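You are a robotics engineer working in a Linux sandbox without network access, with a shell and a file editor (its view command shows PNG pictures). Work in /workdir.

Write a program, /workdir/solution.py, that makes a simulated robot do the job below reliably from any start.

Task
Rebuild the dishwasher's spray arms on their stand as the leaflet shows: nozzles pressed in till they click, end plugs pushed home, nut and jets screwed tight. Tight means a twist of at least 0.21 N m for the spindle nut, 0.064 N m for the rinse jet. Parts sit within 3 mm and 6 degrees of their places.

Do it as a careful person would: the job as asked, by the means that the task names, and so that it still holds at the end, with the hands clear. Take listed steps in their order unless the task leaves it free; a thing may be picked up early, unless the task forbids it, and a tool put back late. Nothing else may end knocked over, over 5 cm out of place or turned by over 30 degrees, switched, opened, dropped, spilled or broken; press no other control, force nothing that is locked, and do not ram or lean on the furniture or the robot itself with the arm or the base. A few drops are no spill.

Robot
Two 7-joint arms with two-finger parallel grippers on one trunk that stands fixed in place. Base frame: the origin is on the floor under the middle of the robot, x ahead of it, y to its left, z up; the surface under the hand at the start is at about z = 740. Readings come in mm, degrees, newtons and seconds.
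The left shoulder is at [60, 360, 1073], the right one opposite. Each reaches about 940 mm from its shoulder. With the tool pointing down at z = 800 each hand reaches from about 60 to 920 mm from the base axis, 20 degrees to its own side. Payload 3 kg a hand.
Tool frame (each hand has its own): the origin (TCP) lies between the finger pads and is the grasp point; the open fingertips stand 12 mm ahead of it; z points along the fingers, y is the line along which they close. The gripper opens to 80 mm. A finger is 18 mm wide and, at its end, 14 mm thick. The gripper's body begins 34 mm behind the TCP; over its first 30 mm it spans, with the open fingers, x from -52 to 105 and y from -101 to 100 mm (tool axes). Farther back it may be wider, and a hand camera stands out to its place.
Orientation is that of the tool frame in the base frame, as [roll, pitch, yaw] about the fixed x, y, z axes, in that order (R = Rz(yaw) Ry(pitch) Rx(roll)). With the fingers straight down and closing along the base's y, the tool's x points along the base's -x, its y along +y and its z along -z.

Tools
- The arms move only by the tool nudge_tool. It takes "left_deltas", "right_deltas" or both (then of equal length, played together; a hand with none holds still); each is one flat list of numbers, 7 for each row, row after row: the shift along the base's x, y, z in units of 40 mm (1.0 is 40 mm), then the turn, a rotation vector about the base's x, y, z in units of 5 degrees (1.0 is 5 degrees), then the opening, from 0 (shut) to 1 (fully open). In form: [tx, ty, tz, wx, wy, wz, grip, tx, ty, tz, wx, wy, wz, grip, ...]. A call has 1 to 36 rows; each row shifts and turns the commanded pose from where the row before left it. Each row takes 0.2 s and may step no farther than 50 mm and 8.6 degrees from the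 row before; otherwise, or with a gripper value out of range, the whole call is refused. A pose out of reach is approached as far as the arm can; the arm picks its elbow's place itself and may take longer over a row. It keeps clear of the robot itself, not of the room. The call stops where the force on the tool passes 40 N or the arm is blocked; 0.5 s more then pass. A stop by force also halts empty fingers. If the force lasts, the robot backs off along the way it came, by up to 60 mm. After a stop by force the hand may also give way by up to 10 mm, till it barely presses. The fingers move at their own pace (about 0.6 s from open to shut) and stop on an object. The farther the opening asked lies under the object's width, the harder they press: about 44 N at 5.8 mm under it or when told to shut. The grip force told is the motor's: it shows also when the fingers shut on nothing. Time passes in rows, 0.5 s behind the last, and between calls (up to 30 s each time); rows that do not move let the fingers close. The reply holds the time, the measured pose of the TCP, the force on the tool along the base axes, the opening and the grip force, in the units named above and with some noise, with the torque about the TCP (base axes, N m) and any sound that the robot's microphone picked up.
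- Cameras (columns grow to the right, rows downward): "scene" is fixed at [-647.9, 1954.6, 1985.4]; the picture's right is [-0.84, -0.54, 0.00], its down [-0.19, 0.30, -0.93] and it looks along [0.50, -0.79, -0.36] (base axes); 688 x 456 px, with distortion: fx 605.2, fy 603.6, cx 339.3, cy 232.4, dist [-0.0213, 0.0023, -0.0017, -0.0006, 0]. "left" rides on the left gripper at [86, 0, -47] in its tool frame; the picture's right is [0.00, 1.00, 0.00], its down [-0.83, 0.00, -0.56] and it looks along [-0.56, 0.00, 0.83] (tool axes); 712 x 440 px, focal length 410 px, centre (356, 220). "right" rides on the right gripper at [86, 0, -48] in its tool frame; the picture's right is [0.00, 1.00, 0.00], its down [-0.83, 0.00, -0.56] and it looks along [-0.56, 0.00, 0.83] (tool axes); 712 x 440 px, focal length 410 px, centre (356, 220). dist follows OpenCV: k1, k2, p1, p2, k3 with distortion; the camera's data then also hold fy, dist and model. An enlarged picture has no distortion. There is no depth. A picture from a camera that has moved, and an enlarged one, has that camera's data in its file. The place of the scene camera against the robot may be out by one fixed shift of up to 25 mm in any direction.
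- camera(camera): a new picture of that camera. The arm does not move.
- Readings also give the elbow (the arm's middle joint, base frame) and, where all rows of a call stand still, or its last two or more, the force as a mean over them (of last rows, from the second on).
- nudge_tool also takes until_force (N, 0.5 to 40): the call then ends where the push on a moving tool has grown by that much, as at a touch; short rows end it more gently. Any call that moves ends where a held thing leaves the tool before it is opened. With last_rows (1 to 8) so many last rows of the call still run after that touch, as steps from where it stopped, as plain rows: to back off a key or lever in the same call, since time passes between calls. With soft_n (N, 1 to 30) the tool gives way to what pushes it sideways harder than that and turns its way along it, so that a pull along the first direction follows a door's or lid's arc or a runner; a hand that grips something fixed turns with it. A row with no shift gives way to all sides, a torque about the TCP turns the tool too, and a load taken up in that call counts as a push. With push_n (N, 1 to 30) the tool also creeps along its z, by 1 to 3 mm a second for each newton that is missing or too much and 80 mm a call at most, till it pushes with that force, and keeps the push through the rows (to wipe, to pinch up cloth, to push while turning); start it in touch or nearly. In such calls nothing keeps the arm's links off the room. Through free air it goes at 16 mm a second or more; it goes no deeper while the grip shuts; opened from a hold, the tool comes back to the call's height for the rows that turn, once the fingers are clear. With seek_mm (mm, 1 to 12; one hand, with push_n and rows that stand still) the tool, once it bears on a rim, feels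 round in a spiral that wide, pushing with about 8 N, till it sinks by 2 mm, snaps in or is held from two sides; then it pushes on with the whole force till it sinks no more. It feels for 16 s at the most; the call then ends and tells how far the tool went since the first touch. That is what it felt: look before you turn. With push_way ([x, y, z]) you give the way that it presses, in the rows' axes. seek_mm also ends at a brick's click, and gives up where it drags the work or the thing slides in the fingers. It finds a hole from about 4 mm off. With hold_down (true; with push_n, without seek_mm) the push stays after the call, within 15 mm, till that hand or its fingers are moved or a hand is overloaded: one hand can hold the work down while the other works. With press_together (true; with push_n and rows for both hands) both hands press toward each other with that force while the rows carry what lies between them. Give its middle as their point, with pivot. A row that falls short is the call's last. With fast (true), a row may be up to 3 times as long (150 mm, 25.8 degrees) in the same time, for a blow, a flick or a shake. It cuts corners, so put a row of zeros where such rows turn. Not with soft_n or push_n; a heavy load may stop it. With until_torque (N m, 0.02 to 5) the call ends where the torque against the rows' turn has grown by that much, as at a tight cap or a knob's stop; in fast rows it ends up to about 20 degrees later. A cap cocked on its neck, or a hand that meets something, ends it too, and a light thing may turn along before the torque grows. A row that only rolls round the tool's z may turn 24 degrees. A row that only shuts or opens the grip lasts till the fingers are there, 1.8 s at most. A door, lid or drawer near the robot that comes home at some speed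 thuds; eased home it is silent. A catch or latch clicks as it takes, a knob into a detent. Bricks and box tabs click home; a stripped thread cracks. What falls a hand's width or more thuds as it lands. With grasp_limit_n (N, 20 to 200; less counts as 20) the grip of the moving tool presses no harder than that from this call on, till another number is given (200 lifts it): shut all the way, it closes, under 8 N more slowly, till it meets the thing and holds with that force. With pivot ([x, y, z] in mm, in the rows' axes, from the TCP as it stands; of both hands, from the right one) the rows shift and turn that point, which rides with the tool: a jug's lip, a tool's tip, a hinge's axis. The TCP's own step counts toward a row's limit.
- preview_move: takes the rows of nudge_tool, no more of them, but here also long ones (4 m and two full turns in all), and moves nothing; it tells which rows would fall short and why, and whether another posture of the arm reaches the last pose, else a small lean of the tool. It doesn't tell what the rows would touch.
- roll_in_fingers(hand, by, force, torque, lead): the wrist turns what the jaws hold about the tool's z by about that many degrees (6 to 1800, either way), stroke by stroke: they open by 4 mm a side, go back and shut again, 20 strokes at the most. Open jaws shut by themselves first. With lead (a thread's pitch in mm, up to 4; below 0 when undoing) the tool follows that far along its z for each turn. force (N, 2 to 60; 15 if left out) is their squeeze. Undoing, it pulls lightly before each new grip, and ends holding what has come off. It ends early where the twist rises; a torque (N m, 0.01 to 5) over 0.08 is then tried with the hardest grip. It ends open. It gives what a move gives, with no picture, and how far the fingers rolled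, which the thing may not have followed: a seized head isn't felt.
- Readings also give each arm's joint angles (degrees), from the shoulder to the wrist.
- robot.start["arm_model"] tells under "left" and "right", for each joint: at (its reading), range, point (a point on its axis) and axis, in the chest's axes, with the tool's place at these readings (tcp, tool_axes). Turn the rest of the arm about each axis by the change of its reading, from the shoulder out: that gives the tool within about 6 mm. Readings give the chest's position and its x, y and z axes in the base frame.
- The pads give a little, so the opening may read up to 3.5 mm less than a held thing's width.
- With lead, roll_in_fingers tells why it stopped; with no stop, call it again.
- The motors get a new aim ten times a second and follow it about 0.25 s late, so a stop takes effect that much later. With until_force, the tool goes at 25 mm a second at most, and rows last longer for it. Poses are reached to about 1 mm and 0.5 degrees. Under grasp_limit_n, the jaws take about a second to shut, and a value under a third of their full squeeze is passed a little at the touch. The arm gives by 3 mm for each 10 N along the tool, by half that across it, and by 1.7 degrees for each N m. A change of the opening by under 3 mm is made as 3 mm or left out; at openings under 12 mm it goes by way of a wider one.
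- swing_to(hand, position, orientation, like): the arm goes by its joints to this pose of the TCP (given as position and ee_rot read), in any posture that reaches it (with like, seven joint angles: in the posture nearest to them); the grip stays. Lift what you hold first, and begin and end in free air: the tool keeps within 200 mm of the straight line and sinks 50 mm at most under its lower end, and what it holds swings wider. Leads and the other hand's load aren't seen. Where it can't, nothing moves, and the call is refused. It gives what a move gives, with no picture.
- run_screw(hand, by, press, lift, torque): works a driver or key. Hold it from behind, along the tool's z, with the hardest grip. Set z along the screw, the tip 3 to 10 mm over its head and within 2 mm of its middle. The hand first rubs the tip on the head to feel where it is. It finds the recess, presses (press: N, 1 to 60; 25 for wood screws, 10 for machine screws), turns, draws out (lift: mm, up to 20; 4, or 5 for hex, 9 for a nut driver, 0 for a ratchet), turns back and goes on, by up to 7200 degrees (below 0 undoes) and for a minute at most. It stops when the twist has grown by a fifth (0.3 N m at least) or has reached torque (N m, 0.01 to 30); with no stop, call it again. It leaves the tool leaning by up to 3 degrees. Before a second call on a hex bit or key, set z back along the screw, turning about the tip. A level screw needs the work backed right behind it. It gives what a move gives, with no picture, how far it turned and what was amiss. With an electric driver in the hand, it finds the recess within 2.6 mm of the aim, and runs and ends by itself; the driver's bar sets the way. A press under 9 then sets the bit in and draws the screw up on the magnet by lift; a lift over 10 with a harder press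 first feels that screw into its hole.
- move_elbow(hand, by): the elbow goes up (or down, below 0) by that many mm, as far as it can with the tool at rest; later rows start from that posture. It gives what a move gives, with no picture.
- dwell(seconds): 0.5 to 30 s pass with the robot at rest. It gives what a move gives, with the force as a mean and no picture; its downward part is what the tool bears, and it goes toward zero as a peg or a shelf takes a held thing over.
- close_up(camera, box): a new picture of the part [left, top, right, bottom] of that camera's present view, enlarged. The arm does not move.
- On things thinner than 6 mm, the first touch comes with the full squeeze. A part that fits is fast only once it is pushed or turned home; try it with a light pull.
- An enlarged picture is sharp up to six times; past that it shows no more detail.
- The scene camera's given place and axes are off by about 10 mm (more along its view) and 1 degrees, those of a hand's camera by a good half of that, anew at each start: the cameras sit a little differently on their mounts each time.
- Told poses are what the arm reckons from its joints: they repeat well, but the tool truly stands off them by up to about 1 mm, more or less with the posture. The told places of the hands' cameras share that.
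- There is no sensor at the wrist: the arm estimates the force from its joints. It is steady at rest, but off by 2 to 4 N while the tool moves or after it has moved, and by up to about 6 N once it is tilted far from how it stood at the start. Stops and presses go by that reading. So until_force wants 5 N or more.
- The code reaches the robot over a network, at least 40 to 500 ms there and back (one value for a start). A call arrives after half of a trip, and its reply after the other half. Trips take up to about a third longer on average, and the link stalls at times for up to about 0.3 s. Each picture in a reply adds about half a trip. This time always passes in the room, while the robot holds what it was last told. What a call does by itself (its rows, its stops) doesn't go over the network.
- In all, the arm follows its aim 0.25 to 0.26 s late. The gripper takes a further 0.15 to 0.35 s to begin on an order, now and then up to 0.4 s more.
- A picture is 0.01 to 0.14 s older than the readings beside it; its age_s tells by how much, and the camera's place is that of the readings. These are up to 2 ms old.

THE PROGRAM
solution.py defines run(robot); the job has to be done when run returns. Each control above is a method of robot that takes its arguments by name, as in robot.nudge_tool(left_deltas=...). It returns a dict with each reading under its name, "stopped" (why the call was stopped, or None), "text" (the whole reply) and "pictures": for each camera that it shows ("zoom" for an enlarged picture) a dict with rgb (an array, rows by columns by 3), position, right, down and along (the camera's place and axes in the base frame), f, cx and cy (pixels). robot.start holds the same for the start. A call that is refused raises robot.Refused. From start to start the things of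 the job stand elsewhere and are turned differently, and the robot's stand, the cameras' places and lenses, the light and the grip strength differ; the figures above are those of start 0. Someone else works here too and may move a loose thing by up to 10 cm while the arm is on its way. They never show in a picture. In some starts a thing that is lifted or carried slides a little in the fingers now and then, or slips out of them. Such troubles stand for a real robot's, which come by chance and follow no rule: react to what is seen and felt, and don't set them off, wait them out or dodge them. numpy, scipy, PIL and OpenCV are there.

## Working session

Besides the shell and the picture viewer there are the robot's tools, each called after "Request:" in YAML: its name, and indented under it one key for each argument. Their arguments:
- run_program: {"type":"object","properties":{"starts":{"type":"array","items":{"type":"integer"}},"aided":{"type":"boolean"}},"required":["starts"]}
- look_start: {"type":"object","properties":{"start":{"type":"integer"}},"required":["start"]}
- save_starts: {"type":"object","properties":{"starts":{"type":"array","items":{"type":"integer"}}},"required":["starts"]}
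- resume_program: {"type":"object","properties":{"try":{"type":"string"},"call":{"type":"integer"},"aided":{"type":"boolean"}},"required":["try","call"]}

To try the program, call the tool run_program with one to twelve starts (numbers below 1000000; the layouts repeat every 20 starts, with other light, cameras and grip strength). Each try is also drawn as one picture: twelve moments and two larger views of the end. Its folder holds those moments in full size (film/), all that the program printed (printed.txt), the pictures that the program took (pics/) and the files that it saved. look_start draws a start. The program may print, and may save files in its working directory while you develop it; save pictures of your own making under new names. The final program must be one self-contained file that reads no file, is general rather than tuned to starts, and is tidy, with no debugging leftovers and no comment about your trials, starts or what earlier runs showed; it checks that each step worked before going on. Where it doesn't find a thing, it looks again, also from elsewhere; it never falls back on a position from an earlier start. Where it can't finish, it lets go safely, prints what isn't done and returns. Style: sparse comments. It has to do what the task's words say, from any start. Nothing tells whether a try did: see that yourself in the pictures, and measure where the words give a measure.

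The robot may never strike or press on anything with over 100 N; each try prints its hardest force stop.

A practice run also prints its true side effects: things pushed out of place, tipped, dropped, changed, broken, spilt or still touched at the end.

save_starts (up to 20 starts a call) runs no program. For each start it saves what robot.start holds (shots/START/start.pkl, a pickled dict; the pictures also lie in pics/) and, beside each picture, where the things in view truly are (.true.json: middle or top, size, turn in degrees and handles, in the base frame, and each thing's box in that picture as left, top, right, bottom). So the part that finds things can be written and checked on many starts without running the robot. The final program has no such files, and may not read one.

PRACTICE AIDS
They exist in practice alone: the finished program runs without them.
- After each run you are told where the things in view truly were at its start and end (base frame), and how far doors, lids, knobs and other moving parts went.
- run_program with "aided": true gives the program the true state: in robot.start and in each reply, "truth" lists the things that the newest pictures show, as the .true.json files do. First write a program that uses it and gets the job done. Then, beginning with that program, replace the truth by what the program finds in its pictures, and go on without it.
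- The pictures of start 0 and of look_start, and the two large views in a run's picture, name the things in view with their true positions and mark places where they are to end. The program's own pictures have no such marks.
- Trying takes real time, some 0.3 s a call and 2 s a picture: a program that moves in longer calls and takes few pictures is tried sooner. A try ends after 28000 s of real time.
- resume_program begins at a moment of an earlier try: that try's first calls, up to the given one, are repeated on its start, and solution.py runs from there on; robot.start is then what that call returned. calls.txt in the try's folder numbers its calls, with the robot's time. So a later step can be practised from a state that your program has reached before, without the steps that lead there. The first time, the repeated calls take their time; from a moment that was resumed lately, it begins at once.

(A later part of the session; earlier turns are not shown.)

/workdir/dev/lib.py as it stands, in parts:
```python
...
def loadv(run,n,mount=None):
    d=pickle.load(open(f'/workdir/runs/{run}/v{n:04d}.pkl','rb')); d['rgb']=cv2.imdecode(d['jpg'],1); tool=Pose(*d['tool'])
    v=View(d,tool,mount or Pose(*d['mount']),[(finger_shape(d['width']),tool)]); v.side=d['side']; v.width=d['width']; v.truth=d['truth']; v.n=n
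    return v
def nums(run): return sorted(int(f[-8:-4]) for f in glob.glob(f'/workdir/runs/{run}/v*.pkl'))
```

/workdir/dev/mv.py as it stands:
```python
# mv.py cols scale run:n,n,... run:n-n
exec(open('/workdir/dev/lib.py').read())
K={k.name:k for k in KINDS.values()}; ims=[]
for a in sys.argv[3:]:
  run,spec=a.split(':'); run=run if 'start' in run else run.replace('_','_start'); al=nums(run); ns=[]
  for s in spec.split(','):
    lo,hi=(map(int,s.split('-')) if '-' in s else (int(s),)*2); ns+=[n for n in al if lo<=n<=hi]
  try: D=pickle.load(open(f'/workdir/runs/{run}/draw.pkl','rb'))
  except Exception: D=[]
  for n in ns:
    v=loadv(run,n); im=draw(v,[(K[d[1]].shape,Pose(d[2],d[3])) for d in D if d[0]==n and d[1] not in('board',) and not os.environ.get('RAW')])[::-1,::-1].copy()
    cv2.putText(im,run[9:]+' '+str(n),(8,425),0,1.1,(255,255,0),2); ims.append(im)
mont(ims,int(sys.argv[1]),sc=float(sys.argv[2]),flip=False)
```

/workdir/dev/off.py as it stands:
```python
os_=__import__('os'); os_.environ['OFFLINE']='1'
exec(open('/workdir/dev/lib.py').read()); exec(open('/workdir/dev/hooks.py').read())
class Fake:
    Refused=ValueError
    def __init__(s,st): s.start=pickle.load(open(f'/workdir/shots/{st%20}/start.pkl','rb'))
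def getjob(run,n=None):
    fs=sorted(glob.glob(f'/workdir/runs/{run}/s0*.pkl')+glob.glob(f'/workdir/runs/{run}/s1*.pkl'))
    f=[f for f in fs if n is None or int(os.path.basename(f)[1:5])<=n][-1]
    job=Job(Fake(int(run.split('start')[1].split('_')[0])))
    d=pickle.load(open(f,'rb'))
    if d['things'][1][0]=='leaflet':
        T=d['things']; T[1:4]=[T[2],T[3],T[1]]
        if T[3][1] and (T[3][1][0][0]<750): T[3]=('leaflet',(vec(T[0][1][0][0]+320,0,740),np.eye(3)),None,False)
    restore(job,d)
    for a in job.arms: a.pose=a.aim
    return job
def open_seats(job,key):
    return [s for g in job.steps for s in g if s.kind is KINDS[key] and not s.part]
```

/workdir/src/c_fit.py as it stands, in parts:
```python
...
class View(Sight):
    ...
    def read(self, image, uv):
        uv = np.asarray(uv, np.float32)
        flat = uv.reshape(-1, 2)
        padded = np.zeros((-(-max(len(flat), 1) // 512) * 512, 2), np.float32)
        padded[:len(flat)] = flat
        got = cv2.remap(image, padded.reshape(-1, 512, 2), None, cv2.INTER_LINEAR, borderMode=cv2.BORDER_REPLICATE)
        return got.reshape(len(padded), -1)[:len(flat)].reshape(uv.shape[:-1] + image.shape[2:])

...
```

```bash
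cd /workdir; grep -an "plan rinse jet\|rolled\|found stand\|inspect .* rinse jet\|grip rinse jet" runs/039_start54/log.txt | cut -d: -f2- | cut -c1-200 | head -50; grep -a -A8 Traceback runs/039_start54/log.txt | cut -c1-160
```

```text
[565 1014s]   . roll_in_fingers {'hand': 'right', 'by': 1800, 'force': 15, 'torque': 0.27, 'lead': 1.5} [721.9, 20.9, 855.4] [-179.9, 0.3, 102.7] F[0.5, -0.5, 1.0] T[-0.16, 0.23, 0.13] w49.2 g0.0 q[37
[567 1014s] rolled 0.0 9.134115835304328 4.84029687442694
[568 1080s]   . roll_in_fingers {'hand': 'right', 'by': 1449.6712498624656, 'force': 15, 'torque': 0.27, 'lead': 1.5} [722.2, 21.3, 851.1] [-179.5, 0.3, 102.0] F[-0.5, -0.7, 0.5] T[0.04, 0.09, 0.26] w
[570 1080s] rolled 0.0 4.84029687442694 0.8421081192393558
[571 1118s]   . roll_in_fingers {'hand': 'right', 'by': 490.1059486174454, 'force': 15, 'torque': 0.27, 'lead': 1.5} [721.5, 21.0, 850.4] [179.9, -1.0, -163.8] F[0.5, 0.2, 2.3] T[-0.17, 0.33, 0.15] w4
[573 1118s] rolled 0.27 0.8421081192393558 0.02752546214355789
[576 1120s] plan rinse jet right 0.9 final [ 750.59 -220.57  760.01] [10.  0.] [631.86   1.41 822.94] [42. -0.] [-0.   -0.   15.25] 14.7 7.0
[589 1139s] grip rinse jet 13.7 14.7 [ 0.22 -0.35  0.3  -0.26  0.25  0.01]
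[603 1217s]   . roll_in_fingers {'hand': 'right', 'by': 1571.2109114926334, 'force': 15, 'torque': 0.11, 'lead': 1.0} [632.4, 0.2, 838.5] [-180.0, -0.3, 92.2] F[-0.4, -0.5, 0.5] T[-0.05, 0.23, 0.08] w
[605 1217s] inspect 605 rinse jet [ 0.05  0.61  0.76  0.09  0.15 48.99] 0.8 0.83
[605 1217s] rolled 0.0 3.564474754146204 0.7591510842063371
[606 1239s]   . roll_in_fingers {'hand': 'right', 'by': 561.2943903142814, 'force': 15, 'torque': 0.11, 'lead': 1.0} [632.4, 0.4, 838.4] [179.9, 0.4, -73.6] F[0.1, 0.0, 1.6] T[-0.09, 0.27, 0.13] w24.1
[608 1239s] inspect 608 rinse jet [ 0.13 -0.12  0.25 -0.1  -0.05 14.24] 0.2 0.85
[608 1239s] rolled 0.11 0.7591510842063371 0.24740445655311305
[611 1241s] inspect 611 rinse jet [ 0.03 -0.1  -0.36  0.13  0.04  0.27] -0.4 0.8
[611 1241s] plan rinse jet right 6.5 final [ 764.61 -278.63  759.99] [134. -23.] [811.62  40.55 822.94] [ 42. -23.] [-0.   -1.42 15.46] 14.7 7.0
[620 1254s] grip rinse jet 13.7 14.7 [-0.22  0.17  0.23  0.07  0.07 -0.08]
[638 1275s] inspect 638 rinse jet [ 0.24 -0.16  3.3  -0.03  0.17 -0.54] 3.3 0.85
[638 1275s] plan rinse jet left 6.2 final [812.08  41.58 826.22] [-18. -15.] [812.08  41.58 822.92] [-17. -15.] [ 0.    0.11 15.56] 14.7 7.0
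[655 1305s] grip rinse jet 13.7 14.7 [-0.33  0.12  0.39  0.1   0.15  0.46]
[661 1311s] inspect 661 rinse jet [-0.34  0.04  4.03 -0.02 -0.19  0.02] 4.0 0.85
[661 1311s] plan rinse jet left 5.9 final [813.04  40.46 827.25] [-18. -15.] [813.04  40.46 823.22] [-17. -15.] [-0.   -0.11 15.56] 14.7 7.0
[672 1324s] grip rinse jet 13.7 14.7 [ 0.02 -0.02  0.4   0.07  0.06 -0.14]
[678 1329s] inspect 678 rinse jet [-0.33  0.1   3.4  -0.04 -0.21  0.19] 3.4 0.86
[678 1329s] plan rinse jet left 5.9 final [813.23  40.11 826.68] [-18. -15.] [813.23  40.11 823.28] [-17. -15.] [-0.   -0.11 15.56] 14.7 7.0
[692 1346s] grip rinse jet 13.7 14.7 [ 0.52 -0.31 -0.63 -0.18  0.24  0.14]
[698 1351s] inspect 698 rinse jet [-0.17 -0.    3.45 -0.   -0.18  0.05] 3.5 0.87
[698 1351s] plan rinse jet left 5.9 final [812.64  40.55 826.8 ] [-18. -15.] [812.64  40.55 823.35] [-17. -15.] [-0.   -0.11 15.56] 14.7 7.0
[709 1365s] grip rinse jet 13.7 14.7 [ 0.59  0.53 -0.32 -0.15  0.33 -0.14]
[715 1371s] inspect 715 rinse jet [ 0.34  0.35  3.61 -0.26  0.08 59.3 ] 3.6 0.86
[715 1371s] plan rinse jet left 5.9 final [812.15  40.43 827.17] [-19. -15.] [812.15  40.43 823.57] [-18. -15.] [ 0.    0.11 15.56] 14.7 7.0
[726 1385s] grip rinse jet 13.7 14.7 [-0.17  0.16 -0.05 -0.11  0.29  0.02]
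[732 1391s] inspect 732 rinse jet [ 0.05  0.21  3.92 -0.05 -0.14  0.31] 3.9 0.87
[732 1391s] plan rinse jet left 5.9 final [812.65  40.5  827.53] [-18. -15.] [812.65  40.5  823.61] [-17. -15.] [ 0.    0.11 15.56] 14.7 7.0
[743 1404s] grip rinse jet 13.7 14.7 [-0.38  0.18  0.33 -0.21 -0.17 -0.22]
[749 1410s] inspect 749 rinse jet [ 0.12  0.13  3.69 -0.04 -0.13  0.23] 3.7 0.87
[749 1410s] plan rinse jet left 5.9 final [812.72  40.37 827.28] [-18. -15.] [812.72  40.37 823.59] [-17. -15.] [ 0.    0.11 15.56] 14.7 7.0
[757 1420s] grip rinse jet 13.7 14.7 [-0.02  0.24  0.05  0.07  0.05 -0.23]
[763 1425s] inspect 763 rinse jet [ 0.22  0.19  3.92 -0.07 -0.15  0.19] 3.9 0.87
[763 1425s] plan rinse jet left 5.9 final [812.45  40.22 827.52] [-18. -15.] [812.45  40.22 823.6 ] [-17. -15.] [ 0.    0.11 15.56] 14.7 7.0
[772 1436s] grip rinse jet 13.7 14.7 [ 0.18  0.18  0.15  0.07  0.05 -0.23]
[778 1442s] inspect 778 rinse jet [ 0.24  0.29  3.61 -0.04 -0.16  0.19] 3.6 0.88
[778 1442s] plan rinse jet left 5.9 final [812.27  40.27 827.19] [-18. -15.] [812.27  40.27 823.58] [-17. -15.] [-0.   -0.11 15.56] 14.7 7.0
[786 1452s] grip rinse jet 13.7 14.7 [-0.26  0.21 -0.17 -0.08 -0.11 -0.22]
[792 1457s] inspect 792 rinse jet [ 0.31  0.09  3.66 -0.01 -0.13  0.45] 3.7 0.87
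[792 1457s] plan rinse jet left 5.9 final [812.11  40.44 827.18] [-18. -15.] [812.11  40.44 823.52] [-17. -15.] [ 0.    0.11 15.56] 14.7 7.0
[801 1468s] grip rinse jet 13.7 14.7 [ 0.06 -0.28 -0.28 -0.02  0.08  0.1 ]
[807 1474s] inspect 807 rinse jet [-0.22 -0.14  3.58  0.01 -0.19 -0.  ] 3.6 0.87
[807 1474s] plan rinse jet left 5.9 final [813.2   40.51 827.11] [-18. -15.] [813.2   40.51 823.53] [-18. -15.] [ 0.    0.11 15.56] 14.7 7.0
[818 1488s] grip rinse jet 13.7 14.7 [ 0.4  -0.08  0.4   0.01  0.18  0.16]
[1188 1898s] Traceback (most recent call last):
  File "solution.py", line 2304, in run
    for seats in job.steps: job.do_step(seats)
                            ~~~~~~~~~~~^^^^^^^
  File "solution.py", line 2207, in do_step
    raise Trouble(f'could not fit the {seats[0].kind.name}')
<run_path>.Trouble: could not fit the rinse jet

[1189 1899s]   . nudge_tool {'left_deltas': 2} [813.6, 38.5, 868.4] [179.8, 15.2, 161.9] F[-2.6, -0.5, 1.8] T[0.13, -0.22, 0.02] w20.7 g0.0 q[22, 57, 3, 65, -6,
```

```bash
cd /workdir; W=210 dev/lg 039_start59 88 | head -48
```

```text
[91 191s] grip wash arm 35.9 36 [ 0.9  -0.77 -0.34  0.1   0.2  -0.01]
[94 196s] sight 94 stand [0. 0. 0. 0. 0. 0.] None
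[96 198s]    hyp [-0.38 -0.09  0.1  -0.    0.92 -0.  ] 0.72
[96 198s] load 96 wash arm [-0.38 -0.09  0.1  -0.    0.92 -0.  ] 0.72 35.9
[97 198s] sight 97 stand [0. 0. 0. 0. 0. 0.] None
[99 201s] sight 99 blue nozzle [0.15 0.22 0.   0.   0.   0.  ] 0.57
[99 201s] sight 99 end plug [ 0.27 -0.04 -0.    0.    0.    0.24] 0.69
[99 201s] sight 99 end plug [ 0.09 -0.01 -0.    0.    0.    0.28] 0.7
[99 201s] sight 99 thrust ring [1.95 0.14 0.01 0.   0.   0.  ] 0.71
[101 206s] sight 101 board [-0.89  0.41  0.    0.    0.    0.12] 0.85
[101 206s] sight 101 blue nozzle [-0.61 -0.07 -0.    0.   -0.   -5.94] 0.76
[101 206s] sight 99 blue nozzle [-0.28  0.   -0.    0.    0.    0.  ] 0.74
[101 206s] sight 101 red nozzle [-0.3   0.34  0.    0.    0.   -0.15] 0.65
[101 206s] sight 99 end plug [-0.26  0.12  0.01  0.    0.    0.18] 0.74
[101 206s] sight 99 end plug [-0.2   0.06  0.    0.    0.   -0.24] 0.77
[101 206s] sight 99 thrust ring [ 0.26 -0.22  0.    0.    0.    0.  ] 0.75
[103 212s] sight 101 board [-0.02 -0.01  0.    0.    0.    0.  ] 0.85
[103 212s] sight 101 blue nozzle [-0.13 -0.49  0.    0.    0.    4.84] 0.82
[103 212s] sight 99 blue nozzle [-0.03 -0.01 -0.    0.    0.    0.  ] 0.74
[103 212s] sight 101 red nozzle [ 0.27 -0.52  0.    0.   -0.   -1.54] 0.74
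[103 212s] sight 99 end plug [0.03 0.   0.01 0.   0.   0.07] 0.74
[103 212s] sight 99 end plug [-0.04 -0.    0.    0.    0.   -0.04] 0.77
[103 212s] sight 99 thrust ring [ 0.11 -0.09 -0.    0.    0.    0.  ] 0.76
[103 212s] TROUBLE could not find the stand
[107 226s]   . nudge_tool {'left_deltas': 15, 'until_force': 5} [529.6, 276.2, 774.5] [-179.8, -7.6, -179.7] F[0.7, -0.8, -0.3] T[0.25, -0.13, 0.02] w35.9 g25.1 q[10, 25, 0, 135, 3, 27, 7] stopped in row 11 (le
[107 226s] laid [ 0.2   0.73 -0.34 -0.2   0.1   0.13] [ 0.7 -0.8 -0.3]
[111 236s] plan wash arm left 0.4 final [495.63 275.36 760.04] [0. 7.] [486.79 -51.77 774.07] [17.  8.] [ 0.76  0.   14.8 ] 36 7.0
[112 236s]   . preview_move {'left_deltas': 7} every row is in reach
[113 236s]   . preview_move {'left_deltas': 26} every row is in reach
[115 239s] sight 115 board [0. 0. 0. 0. 0. 0.] None
[115 239s] sight 115 blue nozzle [-0.1  -0.    0.01 -0.   -0.   -0.48] 0.65
[115 239s] sight 115 wash arm [ 0.05  0.5  -0.07  0.    0.    0.  ] 0.77
[117 243s]   . nudge_tool {'left_deltas': 7, 'until_force': 9} [497.2, 276.0, 774.8] [179.7, -7.7, -179.7] F[0.2, -0.6, 2.2] T[0.3, -0.11, -0.16] w49.9 g0.0 q[10, 22, 1, 141, 2, 24, 9]
[121 249s] grip wash arm 35.9 36 [-0.65 -0.36 -0.08  0.1   0.1   0.09]
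[124 254s] sight 124 stand [0.95 0.82 0.   0.   0.   0.3 ] 0.76
[126 256s]    hyp [ 0.08 -0.23 -0.28  0.    0.04 -0.  ] 0.81
[126 256s] load 126 wash arm [ 0.08 -0.23 -0.28  0.    0.04 -0.  ] 0.81 35.9
[127 256s] sight 127 stand [ 0.12 -0.07  0.    0.    0.    0.02] 0.77
[128 256s] mouth 128 stand [-0.46  0.21  0.46] 0.72
[128 256s] TROUBLE the grasp on the wash arm leaves no room at its place
[133 269s]   . nudge_tool {'left_deltas': 15, 'until_force': 5} [496.4, 275.6, 774.6] [-179.9, -7.6, -179.8] F[-1.2, -0.7, -0.3] T[-0.13, -0.19, -0.09] w35.9 g24.5 q[11, 22, 0, 141, 4, 24, 8] stopped in row 11 
[133 269s] laid [-0.05 -0.26 -0.18 -0.1   0.1   0.01] [-1.2 -0.7 -0.3]
[137 279s] plan wash arm left 1.2 final [495.69 275.86 760.  ] [0. 7.] [487.4  -50.8  774.07] [-163.    7.] [33.76  0.   14.8 ] 36 7.0
[138 279s]   . preview_move {'left_deltas': 7} every row is in reach
[139 279s]   . preview_move {'left_deltas': 22} every row is in reach
[141 282s] sight 141 board [ 0.   -0.32  0.    0.    0.   -0.13] 0.91
[141 282s] sight 141 blue nozzle [-0.16  0.01 -0.01 -0.   -0.    0.17] 0.64
[141 282s] sight 141 wash arm [-0.06 -0.37 -0.03  0.    0.   -0.01] 0.74
```

```bash
cd /workdir; W=190 dev/lg 039_start58 292 | head -40; echo ...; W=190 dev/lg 039_start58 470 | head -60 | grep -v "hyp"
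```

```text
[293 525s] sight 293 wash arm [-3.06 -3.14 -0.01  0.   -0.    1.14] 0.53
[294 525s]    hyp [-0.13  0.17 -0.34  0.05  0.01  0.  ] 0.42
[294 525s]    hyp [-0.    0.09  3.21 -0.29 -0.28 -0.  ] 0.44
[294 525s]    hyp [ 0.26 -0.5   3.73  5.06  3.27 -0.02] 0.41
[294 525s]    hyp [ 0.49 -0.27  3.62  2.07  6.25 -0.08] 0.42
[294 525s]    hyp [ 1.62 -0.96  6.01  6.88 10.83  0.07] 0.41
[294 525s]    hyp [  0.86   0.85   2.16 -17.59  10.7    0.09] 0.43
[294 525s] inspect 294 red nozzle [-0.    0.09  3.21 -0.29 -0.28 -0.  ] 3.2 0.44
[294 525s] TRUTH [('spray arm stand', [551.0, -30.0, 793.0], -106.0, 0), ('steel wash arm', [551.0, -32.0, 788.0], -106.0, 0), ('blue wash nozzle', [573.0, 47.0, 795.0], -88.0, 0), ('blue wa
[296 531s] sight 296 stand [-2.35 -0.72 -0.03  0.    0.    0.79] 0.77
[298 532s] sight 298 wash arm [ 2.47  0.85  0.03 -0.    0.   -0.81] 0.58
[299 532s]    hyp [-0.04 -0.22 -0.37  0.16 -0.05 -0.  ] 0.05
[299 532s]    hyp [-0.06 -0.13  8.59  0.04 -0.04 -0.  ] 0.05
[299 532s]    hyp [ -0.95   0.53   3.4   -7.18 -12.26   0.01] 0.1
[299 532s]    hyp [-0.76  0.48  5.46 -4.62 -6.14  0.06] 0.1
[299 532s]    hyp [ -1.35  -2.58   6.51  18.16 -10.45  -0.01] 0.13
[299 532s]    hyp [-0.96 -1.7   6.76 11.32 -6.78  0.03] 0.09
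[299 532s] inspect 299 red nozzle [ -1.35  -2.58   6.51  18.16 -10.45  -0.01] 6.5 0.13
[301 538s] sight 301 stand [ 0.51  0.26  0.01 -0.    0.   -0.03] 0.72
[302 538s] sight 302 wash arm [-0.43  0.07  0.02 -0.    0.   -0.1 ] 0.63
[303 538s]    hyp [-0.13 -0.08 -1.54 -0.05 -0.03  0.  ] 0.12
[303 538s]    hyp [-0.23 -0.1   3.92 -0.   -0.2   0.  ] 0.17
[303 538s]    hyp [  0.9    0.59   1.71 -10.2   19.37   0.16] 0.25
[303 538s]    hyp [ 0.84  0.48  2.92 -6.72 11.96  0.02] 0.23
[303 538s]    hyp [ -0.07   1.67   5.69 -14.43   0.41   0.05] 0.21
[303 538s]    hyp [ 1.25 -0.17  2.35  1.24 21.69  0.23] 0.19
[303 538s] inspect 303 red nozzle [-0.23 -0.1   3.92 -0.   -0.2   0.  ] 3.9 0.17
[305 543s] sight 305 stand [ 0.54  0.    0.02  0.   -0.    0.16] 0.75
[306 543s] sight 306 wash arm [-0.25  0.17  0.03 -0.    0.   -0.16] 0.55
[307 543s]    hyp [-0.09  0.19  0.52 -0.1  -0.02 -0.  ] 0.27
[307 543s]    hyp [ 0.08  0.4   8.73 -0.16 -0.08 -0.  ] 0.3
[307 543s]    hyp [ 0.84  0.53  7.01 -3.9   6.38 -0.01] 0.39
[307 543s]    hyp [ 0.5   0.9   7.01 -6.62  3.63 -0.01] 0.37
[307 543s]    hyp [ 0.14  0.98  7.13 -7.55 -0.37 -0.02] 0.32
[307 543s]    hyp [ 1.26  0.81  5.21 -7.82 12.49 -0.06] 0.35
[307 543s] inspect 307 red nozzle [ 0.84  0.53  7.01 -3.9   6.38 -0.01] 7.0 0.39
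[309 550s] sight 309 stand [-0.87 -0.37 -0.02 -0.    0.   -0.07] 0.8
[310 550s] sight 310 wash arm [ 0.21  0.28 -0.   -0.   -0.    0.12] 0.59
[311 550s]    hyp [-0.03 -0.    1.51  0.04 -0.06 -0.  ] 0.1
[311 550s]    hyp [ 0.09 -0.05  8.55  0.09  0.04 -0.  ] 0.08
...
[470 877s]   . nudge_tool {'left_deltas': 2, 'until_force': 6} [594.3, 122.7, 780.0] [179.7, 7.2, 74.5] F[1.3, 2.2, 0.1] T[0.02, 0.01, 0.19] w35.1 g39.1 q[-4, 38, 25, 119, -17, 27, -73]
[470 877s] advance 1 6 False 3.0 [1.3 2.2 0.1] False
[471 879s]   . nudge_tool {'left_deltas': 13, 'until_force': 11} [593.8, 121.9, 779.9] [179.7, 7.1, 74.6] F[0.2, -0.4, 1.9] T[0.16, -0.06, 0.25] w35.1 g38.3 q[-4, 38, 25, 119, -18, 27, -73] 
[471 879s] advance -10 11 True 2.1 [ 0.2 -0.4  1.9] False
[474 882s] TRUTH [('spray arm stand', [551.0, -32.0, 793.0], -106.0, 0), ('steel wash arm', [551.0, -34.0, 788.0], -105.0, 0), ('arm end plug', [597.0, 232.0, 775.0], -179.0, 90), ('arm end 
[476 887s] sight 476 stand [ 0.19 -0.88  0.02 -0.    0.    0.07] 0.75
[477 887s] sight 477 wash arm [-0.03 -0.29 -0.05 -0.    0.   -0.11] 0.67
[478 887s] inspect 478 end plug [   2.1     8.23   -3.16  -49.76 -172.19   11.49] 8.5 0.28
[480 889s] sight 480 stand [-0.2   0.02  0.01 -0.   -0.   -0.12] 0.72
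[481 889s] sight 481 wash arm [ 0.11  0.04 -0.04 -0.    0.    0.07] 0.67
[482 889s] inspect 482 end plug [   2.72   10.94   -6.03  -44.57 -173.02   20.33] 11.3 0.28
[484 894s] sight 484 stand [ 0.25  0.1  -0.01  0.    0.   -0.05] 0.75
[485 894s] sight 485 wash arm [-0.04 -0.21  0.03  0.   -0.    0.13] 0.6
[486 894s] inspect 486 end plug [  -0.1    -0.43   -1.37  -47.28 -173.21    5.04] -0.4 0.38
[488 901s] sight 488 stand [-0.3  -0.44 -0.02 -0.   -0.    0.03] 0.81
[489 901s] sight 489 wash arm [ 0.07  0.22  0.01 -0.   -0.    0.01] 0.67
[490 901s] inspect 490 end plug [   0.17    0.73   -0.84  -47.05 -173.26    6.71] 0.7 0.32
[490 901s] TROUBLE the end plug is not in its place
[494 909s] sight 494 stand [ 0.12 -0.24  0.04  0.   -0.   -0.04] 0.7
[495 909s] sight 495 wash arm [-0.09 -0.02 -0.01  0.    0.   -0.04] 0.67
```

```bash
cd /workdir; W=230 dev/lg 039_start58 276 | grep -v hyp | head -22;  echo ...; W=230 dev/lg 039_start58 460 | grep -v hyp | head -16; grep -a "^\[\(294\|474\) .*TRUTH" runs/039_start58/log.txt | cut -c1-900; python3 dev/mv.py 4 0.6 039_58:285,286,293,294,298,306,466,467,473,474,477,486
```

```text
[276 486s] mouth 276 wash arm [0.45 0.51 0.66] 0.86
[281 494s] over [ 0.66 -0.83 -0.07 -0.08  0.07  0.06] [-2.7 -0.4  2.6]
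[282 496s]   . nudge_tool {'left_deltas': 8, 'until_force': 8} [592.9, 86.2, 811.0] [-180.0, 45.1, 43.7] F[-1.9, -0.9, 2.9] T[0.11, -0.7, 0.13] w15.5 g39.2 q[-20, 55, 43, 98, 4, 62, -122] stopped in row 7 (left hand): the force on
[282 496s] advance 1 8 True 7.3 [-1.9 -0.9  2.9] False
[283 498s]   . nudge_tool {'left_deltas': 12, 'until_force': 24} [593.0, 85.9, 810.6] [179.9, 44.9, 43.1] F[-2.5, -0.4, 2.9] T[0.0, -0.64, 0.16] w15.5 g39.0 q[-20, 55, 43, 98, 4, 62, -123] stopped in row 8 (left hand): the force o
[283 498s] advance -9 24 True 6.9 [-2.5 -0.4  2.9] False
[285 516s]   . nudge_tool {'left_deltas': 4, 'push_n': 9, 'push_way': [-0.0, -0.0, -1.0], 'seek_mm': 3} [589.1, 87.8, 808.2] [-179.9, 40.1, 46.4] F[-0.7, -1.0, 15.1] T[0.08, -0.28, -0.03] w15.7 g39.0 q[-20, 51, 43, 103, 4, 56, -12
[287 519s]   . nudge_tool {'left_deltas': 3, 'until_force': 8} [589.5, 87.8, 808.9] [-179.6, 39.9, 47.6] F[-2.3, -0.9, 4.5] T[0.1, -0.54, 0.09] w15.7 g38.5 q[-20, 51, 43, 103, 4, 55, -119] stopped in row 3 (left hand): the force o
[287 519s] advance 1 8 True 4.6 [-2.3 -0.9  4.5] False
[288 521s]   . nudge_tool {'left_deltas': 10, 'until_force': 24} [589.8, 88.4, 807.3] [-179.6, 39.9, 47.6] F[0.7, -0.6, 4.9] T[0.03, -0.41, 0.09] w15.7 g39.1 q[-20, 51, 43, 103, 4, 55, -119] stopped in row 10 (left hand): the forc
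[288 521s] advance -9 24 True 3.0 [ 0.7 -0.6  4.9] False
[289 521s] entered 289 [-0.98  1.04  1.62 -0.09  0.19 -0.  ] 0.48
[293 525s] sight 293 wash arm [-3.06 -3.14 -0.01  0.   -0.    1.14] 0.53
[294 525s] inspect 294 red nozzle [-0.    0.09  3.21 -0.29 -0.28 -0.  ] 3.2 0.44
[294 525s] TRUTH [('spray arm stand', [551.0, -30.0, 793.0], -106.0, 0), ('steel wash arm', [551.0, -32.0, 788.0], -106.0, 0), ('blue wash nozzle', [573.0, 47.0, 795.0], -88.0, 0), ('blue wash nozzle', [564.0, 14.0, 795.0], -59.0,
[296 531s] sight 296 stand [-2.35 -0.72 -0.03  0.    0.    0.79] 0.77
[298 532s] sight 298 wash arm [ 2.47  0.85  0.03 -0.    0.   -0.81] 0.58
[299 532s] inspect 299 red nozzle [ -1.35  -2.58   6.51  18.16 -10.45  -0.01] 6.5 0.13
[301 538s] sight 301 stand [ 0.51  0.26  0.01 -0.    0.   -0.03] 0.72
[302 538s] sight 302 wash arm [-0.43  0.07  0.02 -0.    0.   -0.1 ] 0.63
[303 538s] inspect 303 red nozzle [-0.23 -0.1   3.92 -0.   -0.2   0.  ] 3.9 0.17
[305 543s] sight 305 stand [ 0.54  0.    0.02  0.   -0.    0.16] 0.75
...
[460 845s]   . nudge_tool {'left_deltas': 4, 'push_n': 9, 'push_way': [-0.26284116697778165, -0.964839082337351, -0.00025716942016067954], 'seek_mm': 3} [599.5, 136.2, 787.6] [178.5, 7.2, 74.5] F[1.5, 9.0, 2.7] T[0.18, -0.04, -0.0
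[462 847s]   . nudge_tool {'left_deltas': 14, 'until_force': 6} [599.0, 136.7, 787.5] [179.7, 7.1, 74.7] F[1.1, 2.4, 3.4] T[0.13, 0.03, 0.04] w35.1 g39.6 q[-5, 36, 25, 119, -16, 28, -75] stopped in row 4 (left hand): the force on 
[462 847s] advance 1 6 True 17.7 [1.1 2.4 3.4] False
[464 865s]   . nudge_tool {'left_deltas': 4, 'push_n': 9, 'push_way': [-0.26284116697778165, -0.964839082337351, -0.00025716942016067954], 'seek_mm': 3} [598.9, 136.2, 785.3] [-180.0, 6.9, 74.7] F[0.7, 6.2, 1.9] T[0.25, -0.26, 0.0
[466 868s]   . nudge_tool {'left_deltas': 14, 'until_force': 6} [599.4, 136.5, 785.2] [179.5, 7.1, 74.5] F[-0.6, 1.8, 0.3] T[0.01, -0.25, 0.13] w35.1 g38.9 q[-5, 37, 25, 119, -17, 28, -75] stopped in row 4 (left hand): the force o
[466 868s] advance 1 6 True 17.6 [-0.6  1.8  0.3] False
[468 875s]   . nudge_tool {'left_deltas': 4, 'push_n': 9, 'push_way': [-0.26284116697778165, -0.964839082337351, -0.00025716942016067954], 'seek_mm': 3} [594.1, 122.7, 780.0] [179.6, 7.3, 74.5] F[1.6, 2.3, 0.4] T[-0.04, 0.15, 0.13
[470 877s]   . nudge_tool {'left_deltas': 2, 'until_force': 6} [594.3, 122.7, 780.0] [179.7, 7.2, 74.5] F[1.3, 2.2, 0.1] T[0.02, 0.01, 0.19] w35.1 g39.1 q[-4, 38, 25, 119, -17, 27, -73]
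[470 877s] advance 1 6 False 3.0 [1.3 2.2 0.1] False
[471 879s]   . nudge_tool {'left_deltas': 13, 'until_force': 11} [593.8, 121.9, 779.9] [179.7, 7.1, 74.6] F[0.2, -0.4, 1.9] T[0.16, -0.06, 0.25] w35.1 g38.3 q[-4, 38, 25, 119, -18, 27, -73] stopped in row 8 (left hand): the force 
[471 879s] advance -10 11 True 2.1 [ 0.2 -0.4  1.9] False
[474 882s] TRUTH [('spray arm stand', [551.0, -32.0, 793.0], -106.0, 0), ('steel wash arm', [551.0, -34.0, 788.0], -105.0, 0), ('arm end plug', [597.0, 232.0, 775.0], -179.0, 90), ('arm end plug', [599.0, 130.0, 749.0], 83.0, 180)
[476 887s] sight 476 stand [ 0.19 -0.88  0.02 -0.    0.    0.07] 0.75
[477 887s] sight 477 wash arm [-0.03 -0.29 -0.05 -0.    0.   -0.11] 0.67
[478 887s] inspect 478 end plug [   2.1     8.23   -3.16  -49.76 -172.19   11.49] 8.5 0.28
[480 889s] sight 480 stand [-0.2   0.02  0.01 -0.   -0.   -0.12] 0.72
[294 525s] TRUTH [('spray arm stand', [551.0, -30.0, 793.0], -106.0, 0), ('steel wash arm', [551.0, -32.0, 788.0], -106.0, 0), ('blue wash nozzle', [573.0, 47.0, 795.0], -88.0, 0), ('blue wash nozzle', [564.0, 14.0, 795.0], -59.0, 0), ('blue wash nozzle', [529.0, -111.0, 795.0], -119.0, 0), ('blue wash nozzle', [538.0, -78.0, 795.0], 167.0, 0), ('red wash nozzle', [592.0, 90.0, 800.0], 138.0, 90), ('red wash nozzle', [548.0, 289.0, 763.0], -103.0, 0), ('grey nozzle board', [547.0, 284.0, 750.0], -103.0, 0)]
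[474 882s] TRUTH [('spray arm stand', [551.0, -32.0, 793.0], -106.0, 0), ('steel wash arm', [551.0, -34.0, 788.0], -105.0, 0), ('arm end plug', [597.0, 232.0, 775.0], -179.0, 90), ('arm end plug', [599.0, 130.0, 749.0], 83.0, 180)]
```

View /tmp/m.png

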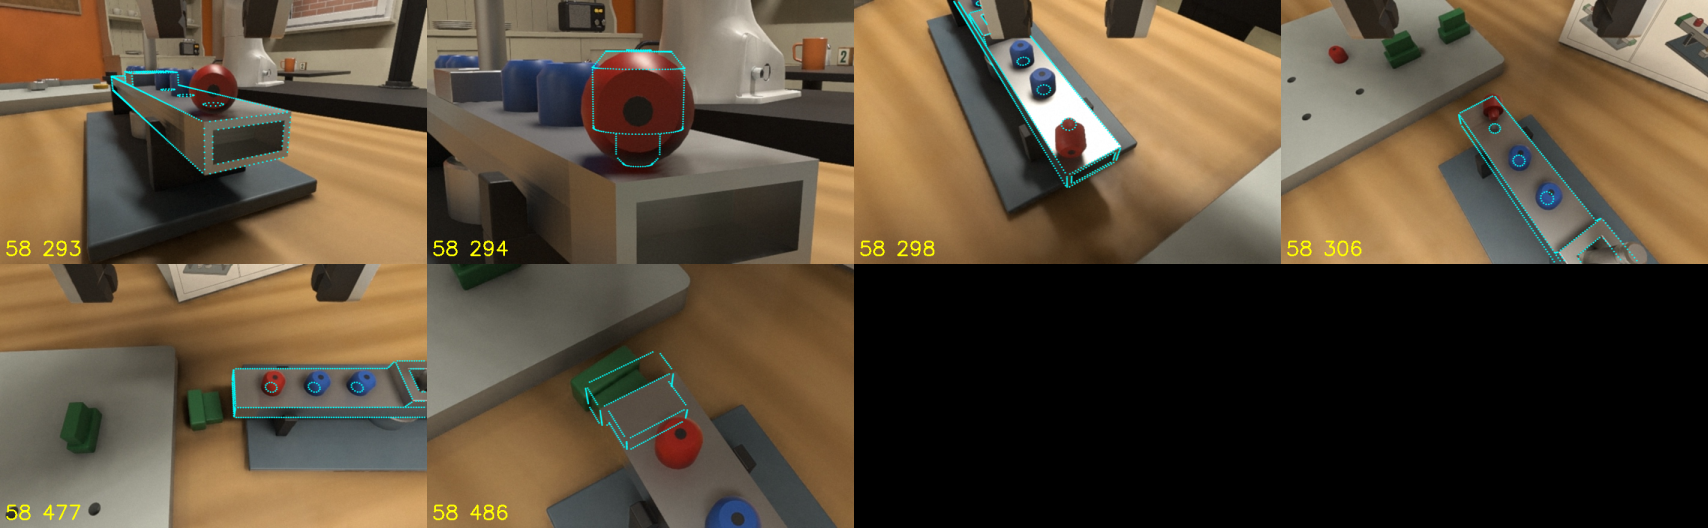

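```bash
cd /workdir; grep -a "mount " runs/039_start*/log.txt | cut -c6-150 | awk '{print $1,$4,$5,$6,$7,$8,$9,$10,$11,$NF}' | cut -c1-110 | tr -s ' ' | awk '{ if ($NF>0.75) print }';  W=200 dev/lg 039_start58 432 | grep -v "preview" | head -32; W=200 dev/lg 039_start58 262 | grep -v "preview" | head -16
```

```text
039_start33/log.txt:[41 left [-2.78 -0.43 10.61 0.14 0.33 -0.11] [542.6 1.507610248530654
039_start54/log.txt:[21 right [ 4. -1.29 -8.37 0.24 -0.21 -0.27] 26.320819776987715
039_start54/log.txt:[29 right [ 4.17 -1.32 -8.65 -0.08 -0.04 -0.15] 0.7693459428887808
[433 763s]   . nudge_tool {'left_deltas': 13, 'until_force': 6} [597.6, 136.6, 791.1] [-179.9, 6.7, 74.5] F[-0.9, 2.5, -0.6] T[-0.05, -0.2, 0.02] w35.1 g38.8 q[-4, 36, 25, 119, -16, 29, -76] stopped i
[433 763s] advance 1 6 True 16.3 [-0.9  2.5 -0.6] False
[435 781s]   . nudge_tool {'left_deltas': 4, 'push_n': 9, 'push_way': [-0.2642646369315456, -0.964450172653452, -0.0002571694201606816], 'seek_mm': 3} [598.1, 135.6, 792.0] [-177.9, 6.5, 74.8] F[0.8, 
[437 783s]   . nudge_tool {'left_deltas': 13, 'until_force': 6} [598.2, 136.5, 790.8] [-178.4, 6.4, 74.7] F[0.0, 2.8, 2.7] T[-0.11, -0.19, 0.14] w35.1 g39.2 q[-4, 36, 25, 118, -16, 31, -75] stopped in
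[437 783s] advance 1 6 True 16.4 [0.  2.8 2.7] False
[439 801s]   . nudge_tool {'left_deltas': 4, 'push_n': 9, 'push_way': [-0.2642646369315456, -0.964450172653452, -0.0002571694201606816], 'seek_mm': 3} [596.6, 136.9, 786.9] [-179.3, 6.5, 74.6] F[4.1, 
[441 804s]   . nudge_tool {'left_deltas': 13, 'until_force': 6} [596.1, 137.4, 785.6] [-178.3, 6.4, 74.9] F[2.1, 2.4, 1.9] T[0.07, -0.1, 0.03] w35.1 g39.3 q[-4, 36, 25, 118, -16, 30, -75] stopped in r
[441 804s] advance 1 6 True 16.7 [2.1 2.4 1.9] False
[443 811s]   . nudge_tool {'left_deltas': 4, 'push_n': 9, 'push_way': [-0.2642646369315456, -0.964450172653452, -0.0002571694201606816], 'seek_mm': 3} [590.9, 123.6, 780.0] [-178.4, 6.5, 74.7] F[0.3, 
[448 815s] sight 448 stand [-0.47 -0.19 -0.02 -0.    0.    0.07] 0.79
[450 817s]    hyp [ 0.04  0.01  0.08 -0.    0.    0.  ] 0.76
[450 817s] load 450 end plug [ 0.04  0.01  0.08 -0.    0.    0.  ] 0.76 35.1
[451 817s] sight 451 stand [ 0.07 -0.17 -0.01  0.    0.    0.11] 0.82
[451 817s] sight 451 wash arm [-0.06 -0.83  0.05 -0.   -0.   -0.09] 0.8
[452 817s] mouth 452 wash arm [0.01 0.32 0.29] 0.88
[457 825s] over [ 0.54  0.2   0.02  0.27 -0.08 -0.26] [0.8 0.5 0.7]
[458 827s]   . nudge_tool {'left_deltas': 16, 'until_force': 6} [597.7, 136.5, 790.8] [-179.9, 7.2, 74.5] F[1.1, 1.7, 1.5] T[-0.02, 0.03, 0.04] w35.1 g39.0 q[-5, 36, 26, 119, -16, 29, -76] stopped in 
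[458 827s] advance 1 6 True 17.2 [1.1 1.7 1.5] False
[460 845s]   . nudge_tool {'left_deltas': 4, 'push_n': 9, 'push_way': [-0.26284116697778165, -0.964839082337351, -0.00025716942016067954], 'seek_mm': 3} [599.5, 136.2, 787.6] [178.5, 7.2, 74.5] F[1.5,
[462 847s]   . nudge_tool {'left_deltas': 14, 'until_force': 6} [599.0, 136.7, 787.5] [179.7, 7.1, 74.7] F[1.1, 2.4, 3.4] T[0.13, 0.03, 0.04] w35.1 g39.6 q[-5, 36, 25, 119, -16, 28, -75] stopped in ro
[462 847s] advance 1 6 True 17.7 [1.1 2.4 3.4] False
[464 865s]   . nudge_tool {'left_deltas': 4, 'push_n': 9, 'push_way': [-0.26284116697778165, -0.964839082337351, -0.00025716942016067954], 'seek_mm': 3} [598.9, 136.2, 785.3] [-180.0, 6.9, 74.7] F[0.7
[466 868s]   . nudge_tool {'left_deltas': 14, 'until_force': 6} [599.4, 136.5, 785.2] [179.5, 7.1, 74.5] F[-0.6, 1.8, 0.3] T[0.01, -0.25, 0.13] w35.1 g38.9 q[-5, 37, 25, 119, -17, 28, -75] stopped in 
[466 868s] advance 1 6 True 17.6 [-0.6  1.8  0.3] False
[468 875s]   . nudge_tool {'left_deltas': 4, 'push_n': 9, 'push_way': [-0.26284116697778165, -0.964839082337351, -0.00025716942016067954], 'seek_mm': 3} [594.1, 122.7, 780.0] [179.6, 7.3, 74.5] F[1.6,
[470 877s]   . nudge_tool {'left_deltas': 2, 'until_force': 6} [594.3, 122.7, 780.0] [179.7, 7.2, 74.5] F[1.3, 2.2, 0.1] T[0.02, 0.01, 0.19] w35.1 g39.1 q[-4, 38, 25, 119, -17, 27, -73]
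[470 877s] advance 1 6 False 3.0 [1.3 2.2 0.1] False
[471 879s]   . nudge_tool {'left_deltas': 13, 'until_force': 11} [593.8, 121.9, 779.9] [179.7, 7.1, 74.6] F[0.2, -0.4, 1.9] T[0.16, -0.06, 0.25] w35.1 g38.3 q[-4, 38, 25, 119, -18, 27, -73] stopped in
[471 879s] advance -10 11 True 2.1 [ 0.2 -0.4  1.9] False
[474 882s] TRUTH [('spray arm stand', [551.0, -32.0, 793.0], -106.0, 0), ('steel wash arm', [551.0, -34.0, 788.0], -105.0, 0), ('arm end plug', [597.0, 232.0, 775.0], -179.0, 90), ('arm end plug', [59
[476 887s] sight 476 stand [ 0.19 -0.88  0.02 -0.    0.    0.07] 0.75
[477 887s] sight 477 wash arm [-0.03 -0.29 -0.05 -0.    0.   -0.11] 0.67
[264 472s]   . nudge_tool {'left_deltas': 6, 'until_force': 9} [399.4, -37.5, 756.4] [-179.8, -44.9, 90.0] F[1.1, -0.3, 1.9] T[-0.09, 0.33, -0.06] w31.5 g0.0 q[38, 50, 22, 96, -38, 83, -10]
[269 478s] grip red nozzle 15.5 17.0 [-0.75  0.09  0.32  0.3   0.14 -0.06]
[272 485s] sight 272 stand [ 0.85  1.08  0.01 -0.    0.   -0.19] 0.67
[274 486s]    hyp [-0.33 -0.1  -0.49  0.   -0.    0.  ] 0.72
[274 486s] load 274 red nozzle [-0.33 -0.1  -0.49  0.   -0.    0.  ] 0.72 15.5
[275 486s] sight 275 stand [ 0.1   0.34  0.01  0.   -0.   -0.02] 0.67
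[275 486s] sight 275 wash arm [-1.01 -1.61 -0.    0.   -0.    0.24] 0.64
[276 486s] mouth 276 wash arm [0.45 0.51 0.66] 0.86
[281 494s] over [ 0.66 -0.83 -0.07 -0.08  0.07  0.06] [-2.7 -0.4  2.6]
[282 496s]   . nudge_tool {'left_deltas': 8, 'until_force': 8} [592.9, 86.2, 811.0] [-180.0, 45.1, 43.7] F[-1.9, -0.9, 2.9] T[0.11, -0.7, 0.13] w15.5 g39.2 q[-20, 55, 43, 98, 4, 62, -122] stopped in r
[282 496s] advance 1 8 True 7.3 [-1.9 -0.9  2.9] False
[283 498s]   . nudge_tool {'left_deltas': 12, 'until_force': 24} [593.0, 85.9, 810.6] [179.9, 44.9, 43.1] F[-2.5, -0.4, 2.9] T[0.0, -0.64, 0.16] w15.5 g39.0 q[-20, 55, 43, 98, 4, 62, -123] stopped in 
[283 498s] advance -9 24 True 6.9 [-2.5 -0.4  2.9] False
[285 516s]   . nudge_tool {'left_deltas': 4, 'push_n': 9, 'push_way': [-0.0, -0.0, -1.0], 'seek_mm': 3} [589.1, 87.8, 808.2] [-179.9, 40.1, 46.4] F[-0.7, -1.0, 15.1] T[0.08, -0.28, -0.03] w15.7 g39.0 
[287 519s]   . nudge_tool {'left_deltas': 3, 'until_force': 8} [589.5, 87.8, 808.9] [-179.6, 39.9, 47.6] F[-2.3, -0.9, 4.5] T[0.1, -0.54, 0.09] w15.7 g38.5 q[-20, 51, 43, 103, 4, 55, -119] stopped in 
[287 519s] advance 1 8 True 4.6 [-2.3 -0.9  4.5] False
```

```bash
cd /workdir; python3 dev/mv.py 4 0.6 039_58:268-281,444-457
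```

```text
(no output)
```

View /tmp/m.png

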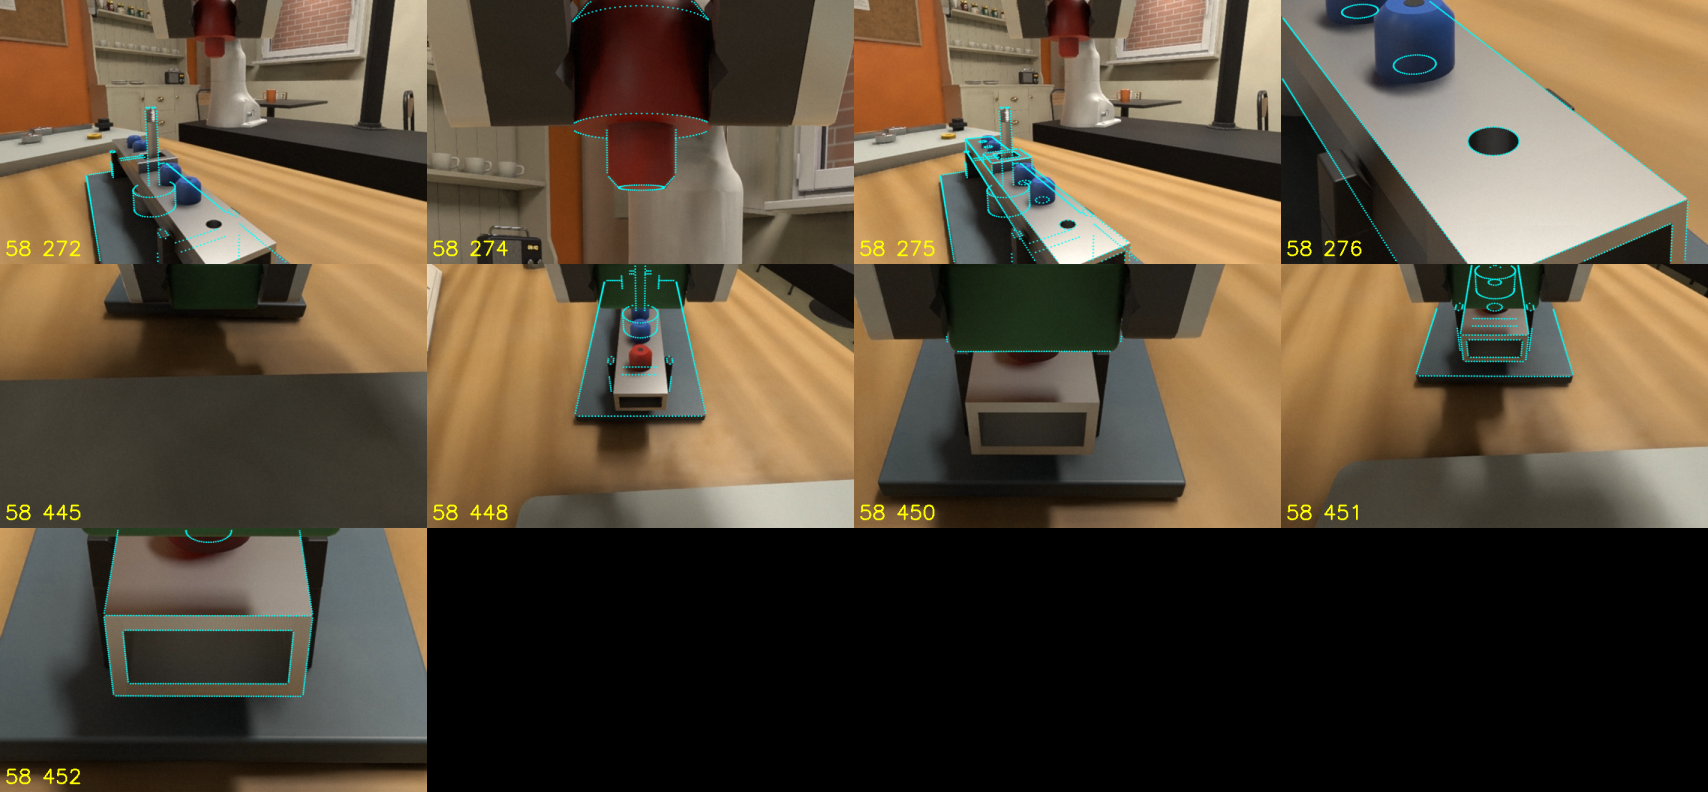

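```bash
cd /workdir; W=170 dev/lg 039_start58 392 | grep -a "plug\|rock\|laid\|over" | head -24; cat > /tmp/t2.py <<'E'
exec(open('/workdir/dev/off.py').read())
run='039_start58'
for n in nums(run):
    if 400<n<456:
        v=loadv(run,n)
        print(n,[(t['centre'],t['yaw'],t['tilt'],t['foot_top_z']) for t in v.truth or [] if t['name']=='arm end plug' and t['centre'][:2]!=[597.0,232.0]])
E
python3 /tmp/t2.py
```

```text
[399 697s] grip end plug 35.1 36 [ 0.12  0.56 -0.02  0.   -0.   -0.04]
[403 706s] laid [ 0.    0.03 -1.25  0.   -0.21 -0.21] [0.3 1.8 3.5]
[408 716s]    rock False [((0.0), 0.38), ((-0.22), 0.6)]
[408 716s] sight 408 end plug [-0.01 -4.95  3.3  13.   -0.11 -0.92] 0.6
[409 716s]    rock False [((-0.22), 0.58), ((-0.0), 0.36)]
[409 716s] sight 409 end plug [ 0.11 -0.25 -0.07  0.    0.    0.57] 0.58
[409 716s] plan end plug left 1.1 final [670.1  324.81 772.3 ] [-90.   5.] [592.65 122.39 783.29] [-105.   -7.] [3.86 0.   1.45] 36 7.0
[413 722s]    rock True [((-0.22), 0.65), ((-0.0), 0.47)]
[413 722s] sight 413 end plug [-0.28  0.14 -0.06 -0.    0.    0.63] 0.65
[414 722s]    rock True [((-0.22), 0.54), ((-0.0), 0.43)]
[414 722s] sight 414 end plug [-0.44  0.18 -0.12 -0.   -0.    0.7 ] 0.54
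[419 730s] grip end plug 35.3 36 [ 0.19  0.05 -0.25  0.   -0.1   0.22]
[424 736s] load 424 end plug [ 0.6  -0.    3.93  0.    0.    0.  ] 0.8 35.1
[428 741s] over [-0.28 -0.03  0.12 -0.14 -0.07 -0.06] [-0.5 -0.3  1.3]
[450 817s] load 450 end plug [ 0.04  0.01  0.08 -0.    0.    0.  ] 0.76 35.1
[457 825s] over [ 0.54  0.2   0.02  0.27 -0.08 -0.26] [0.8 0.5 0.7]
[474 882s] TRUTH [('spray arm stand', [551.0, -32.0, 793.0], -106.0, 0), ('steel wash arm', [551.0, -34.0, 788.0], -105.0, 0), ('arm end plug', [597.0, 232.0, 775.0], -17
[478 887s] inspect 478 end plug [   2.1     8.23   -3.16  -49.76 -172.19   11.49] 8.5 0.28
[482 889s] inspect 482 end plug [   2.72   10.94   -6.03  -44.57 -173.02   20.33] 11.3 0.28
[486 894s] inspect 486 end plug [  -0.1    -0.43   -1.37  -47.28 -173.21    5.04] -0.4 0.38
[490 901s] inspect 490 end plug [   0.17    0.73   -0.84  -47.05 -173.26    6.71] 0.7 0.32
[490 901s] TROUBLE the end plug is not in its place
[496 909s] inspect 496 end plug [  2.8   10.94  -5.99 -12.56   3.25   1.43] 11.3 0.27
[500 916s] sight 498 end plug [ 0.55  1.51 -0.    0.    0.   -0.6 ] 0.74
408 [([670.0, 310.0, 769.0], 90.0, 167, [756.0, 781.0])]
409 [([670.0, 310.0, 769.0], 90.0, 167, [756.0, 781.0])]
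413 [([670.0, 310.0, 769.0], 90.0, 167, [756.0, 781.0])]
414 [([670.0, 310.0, 769.0], 90.0, 167, [756.0, 781.0])]
422 [([588.0, 107.0, 863.0], 75.0, 170, [852.0, 875.0])]
424 [([589.0, 107.0, 818.0], 75.0, 170, [807.0, 830.0])]
425 [([589.0, 107.0, 818.0], 75.0, 170, [807.0, 830.0])]
426 [([589.0, 107.0, 818.0], 75.0, 170, [807.0, 830.0])]
445 [([586.0, 109.0, 769.0], 74.0, 169, [757.0, 781.0])]
448 [([589.0, 108.0, 867.0], 74.0, 170, [855.0, 879.0])]
450 [([589.0, 107.0, 821.0], 75.0, 170, [809.0, 833.0])]
451 [([589.0, 107.0, 821.0], 75.0, 170, [809.0, 833.0])]
452 [([589.0, 107.0, 821.0], 75.0, 170, [809.0, 833.0])]
```

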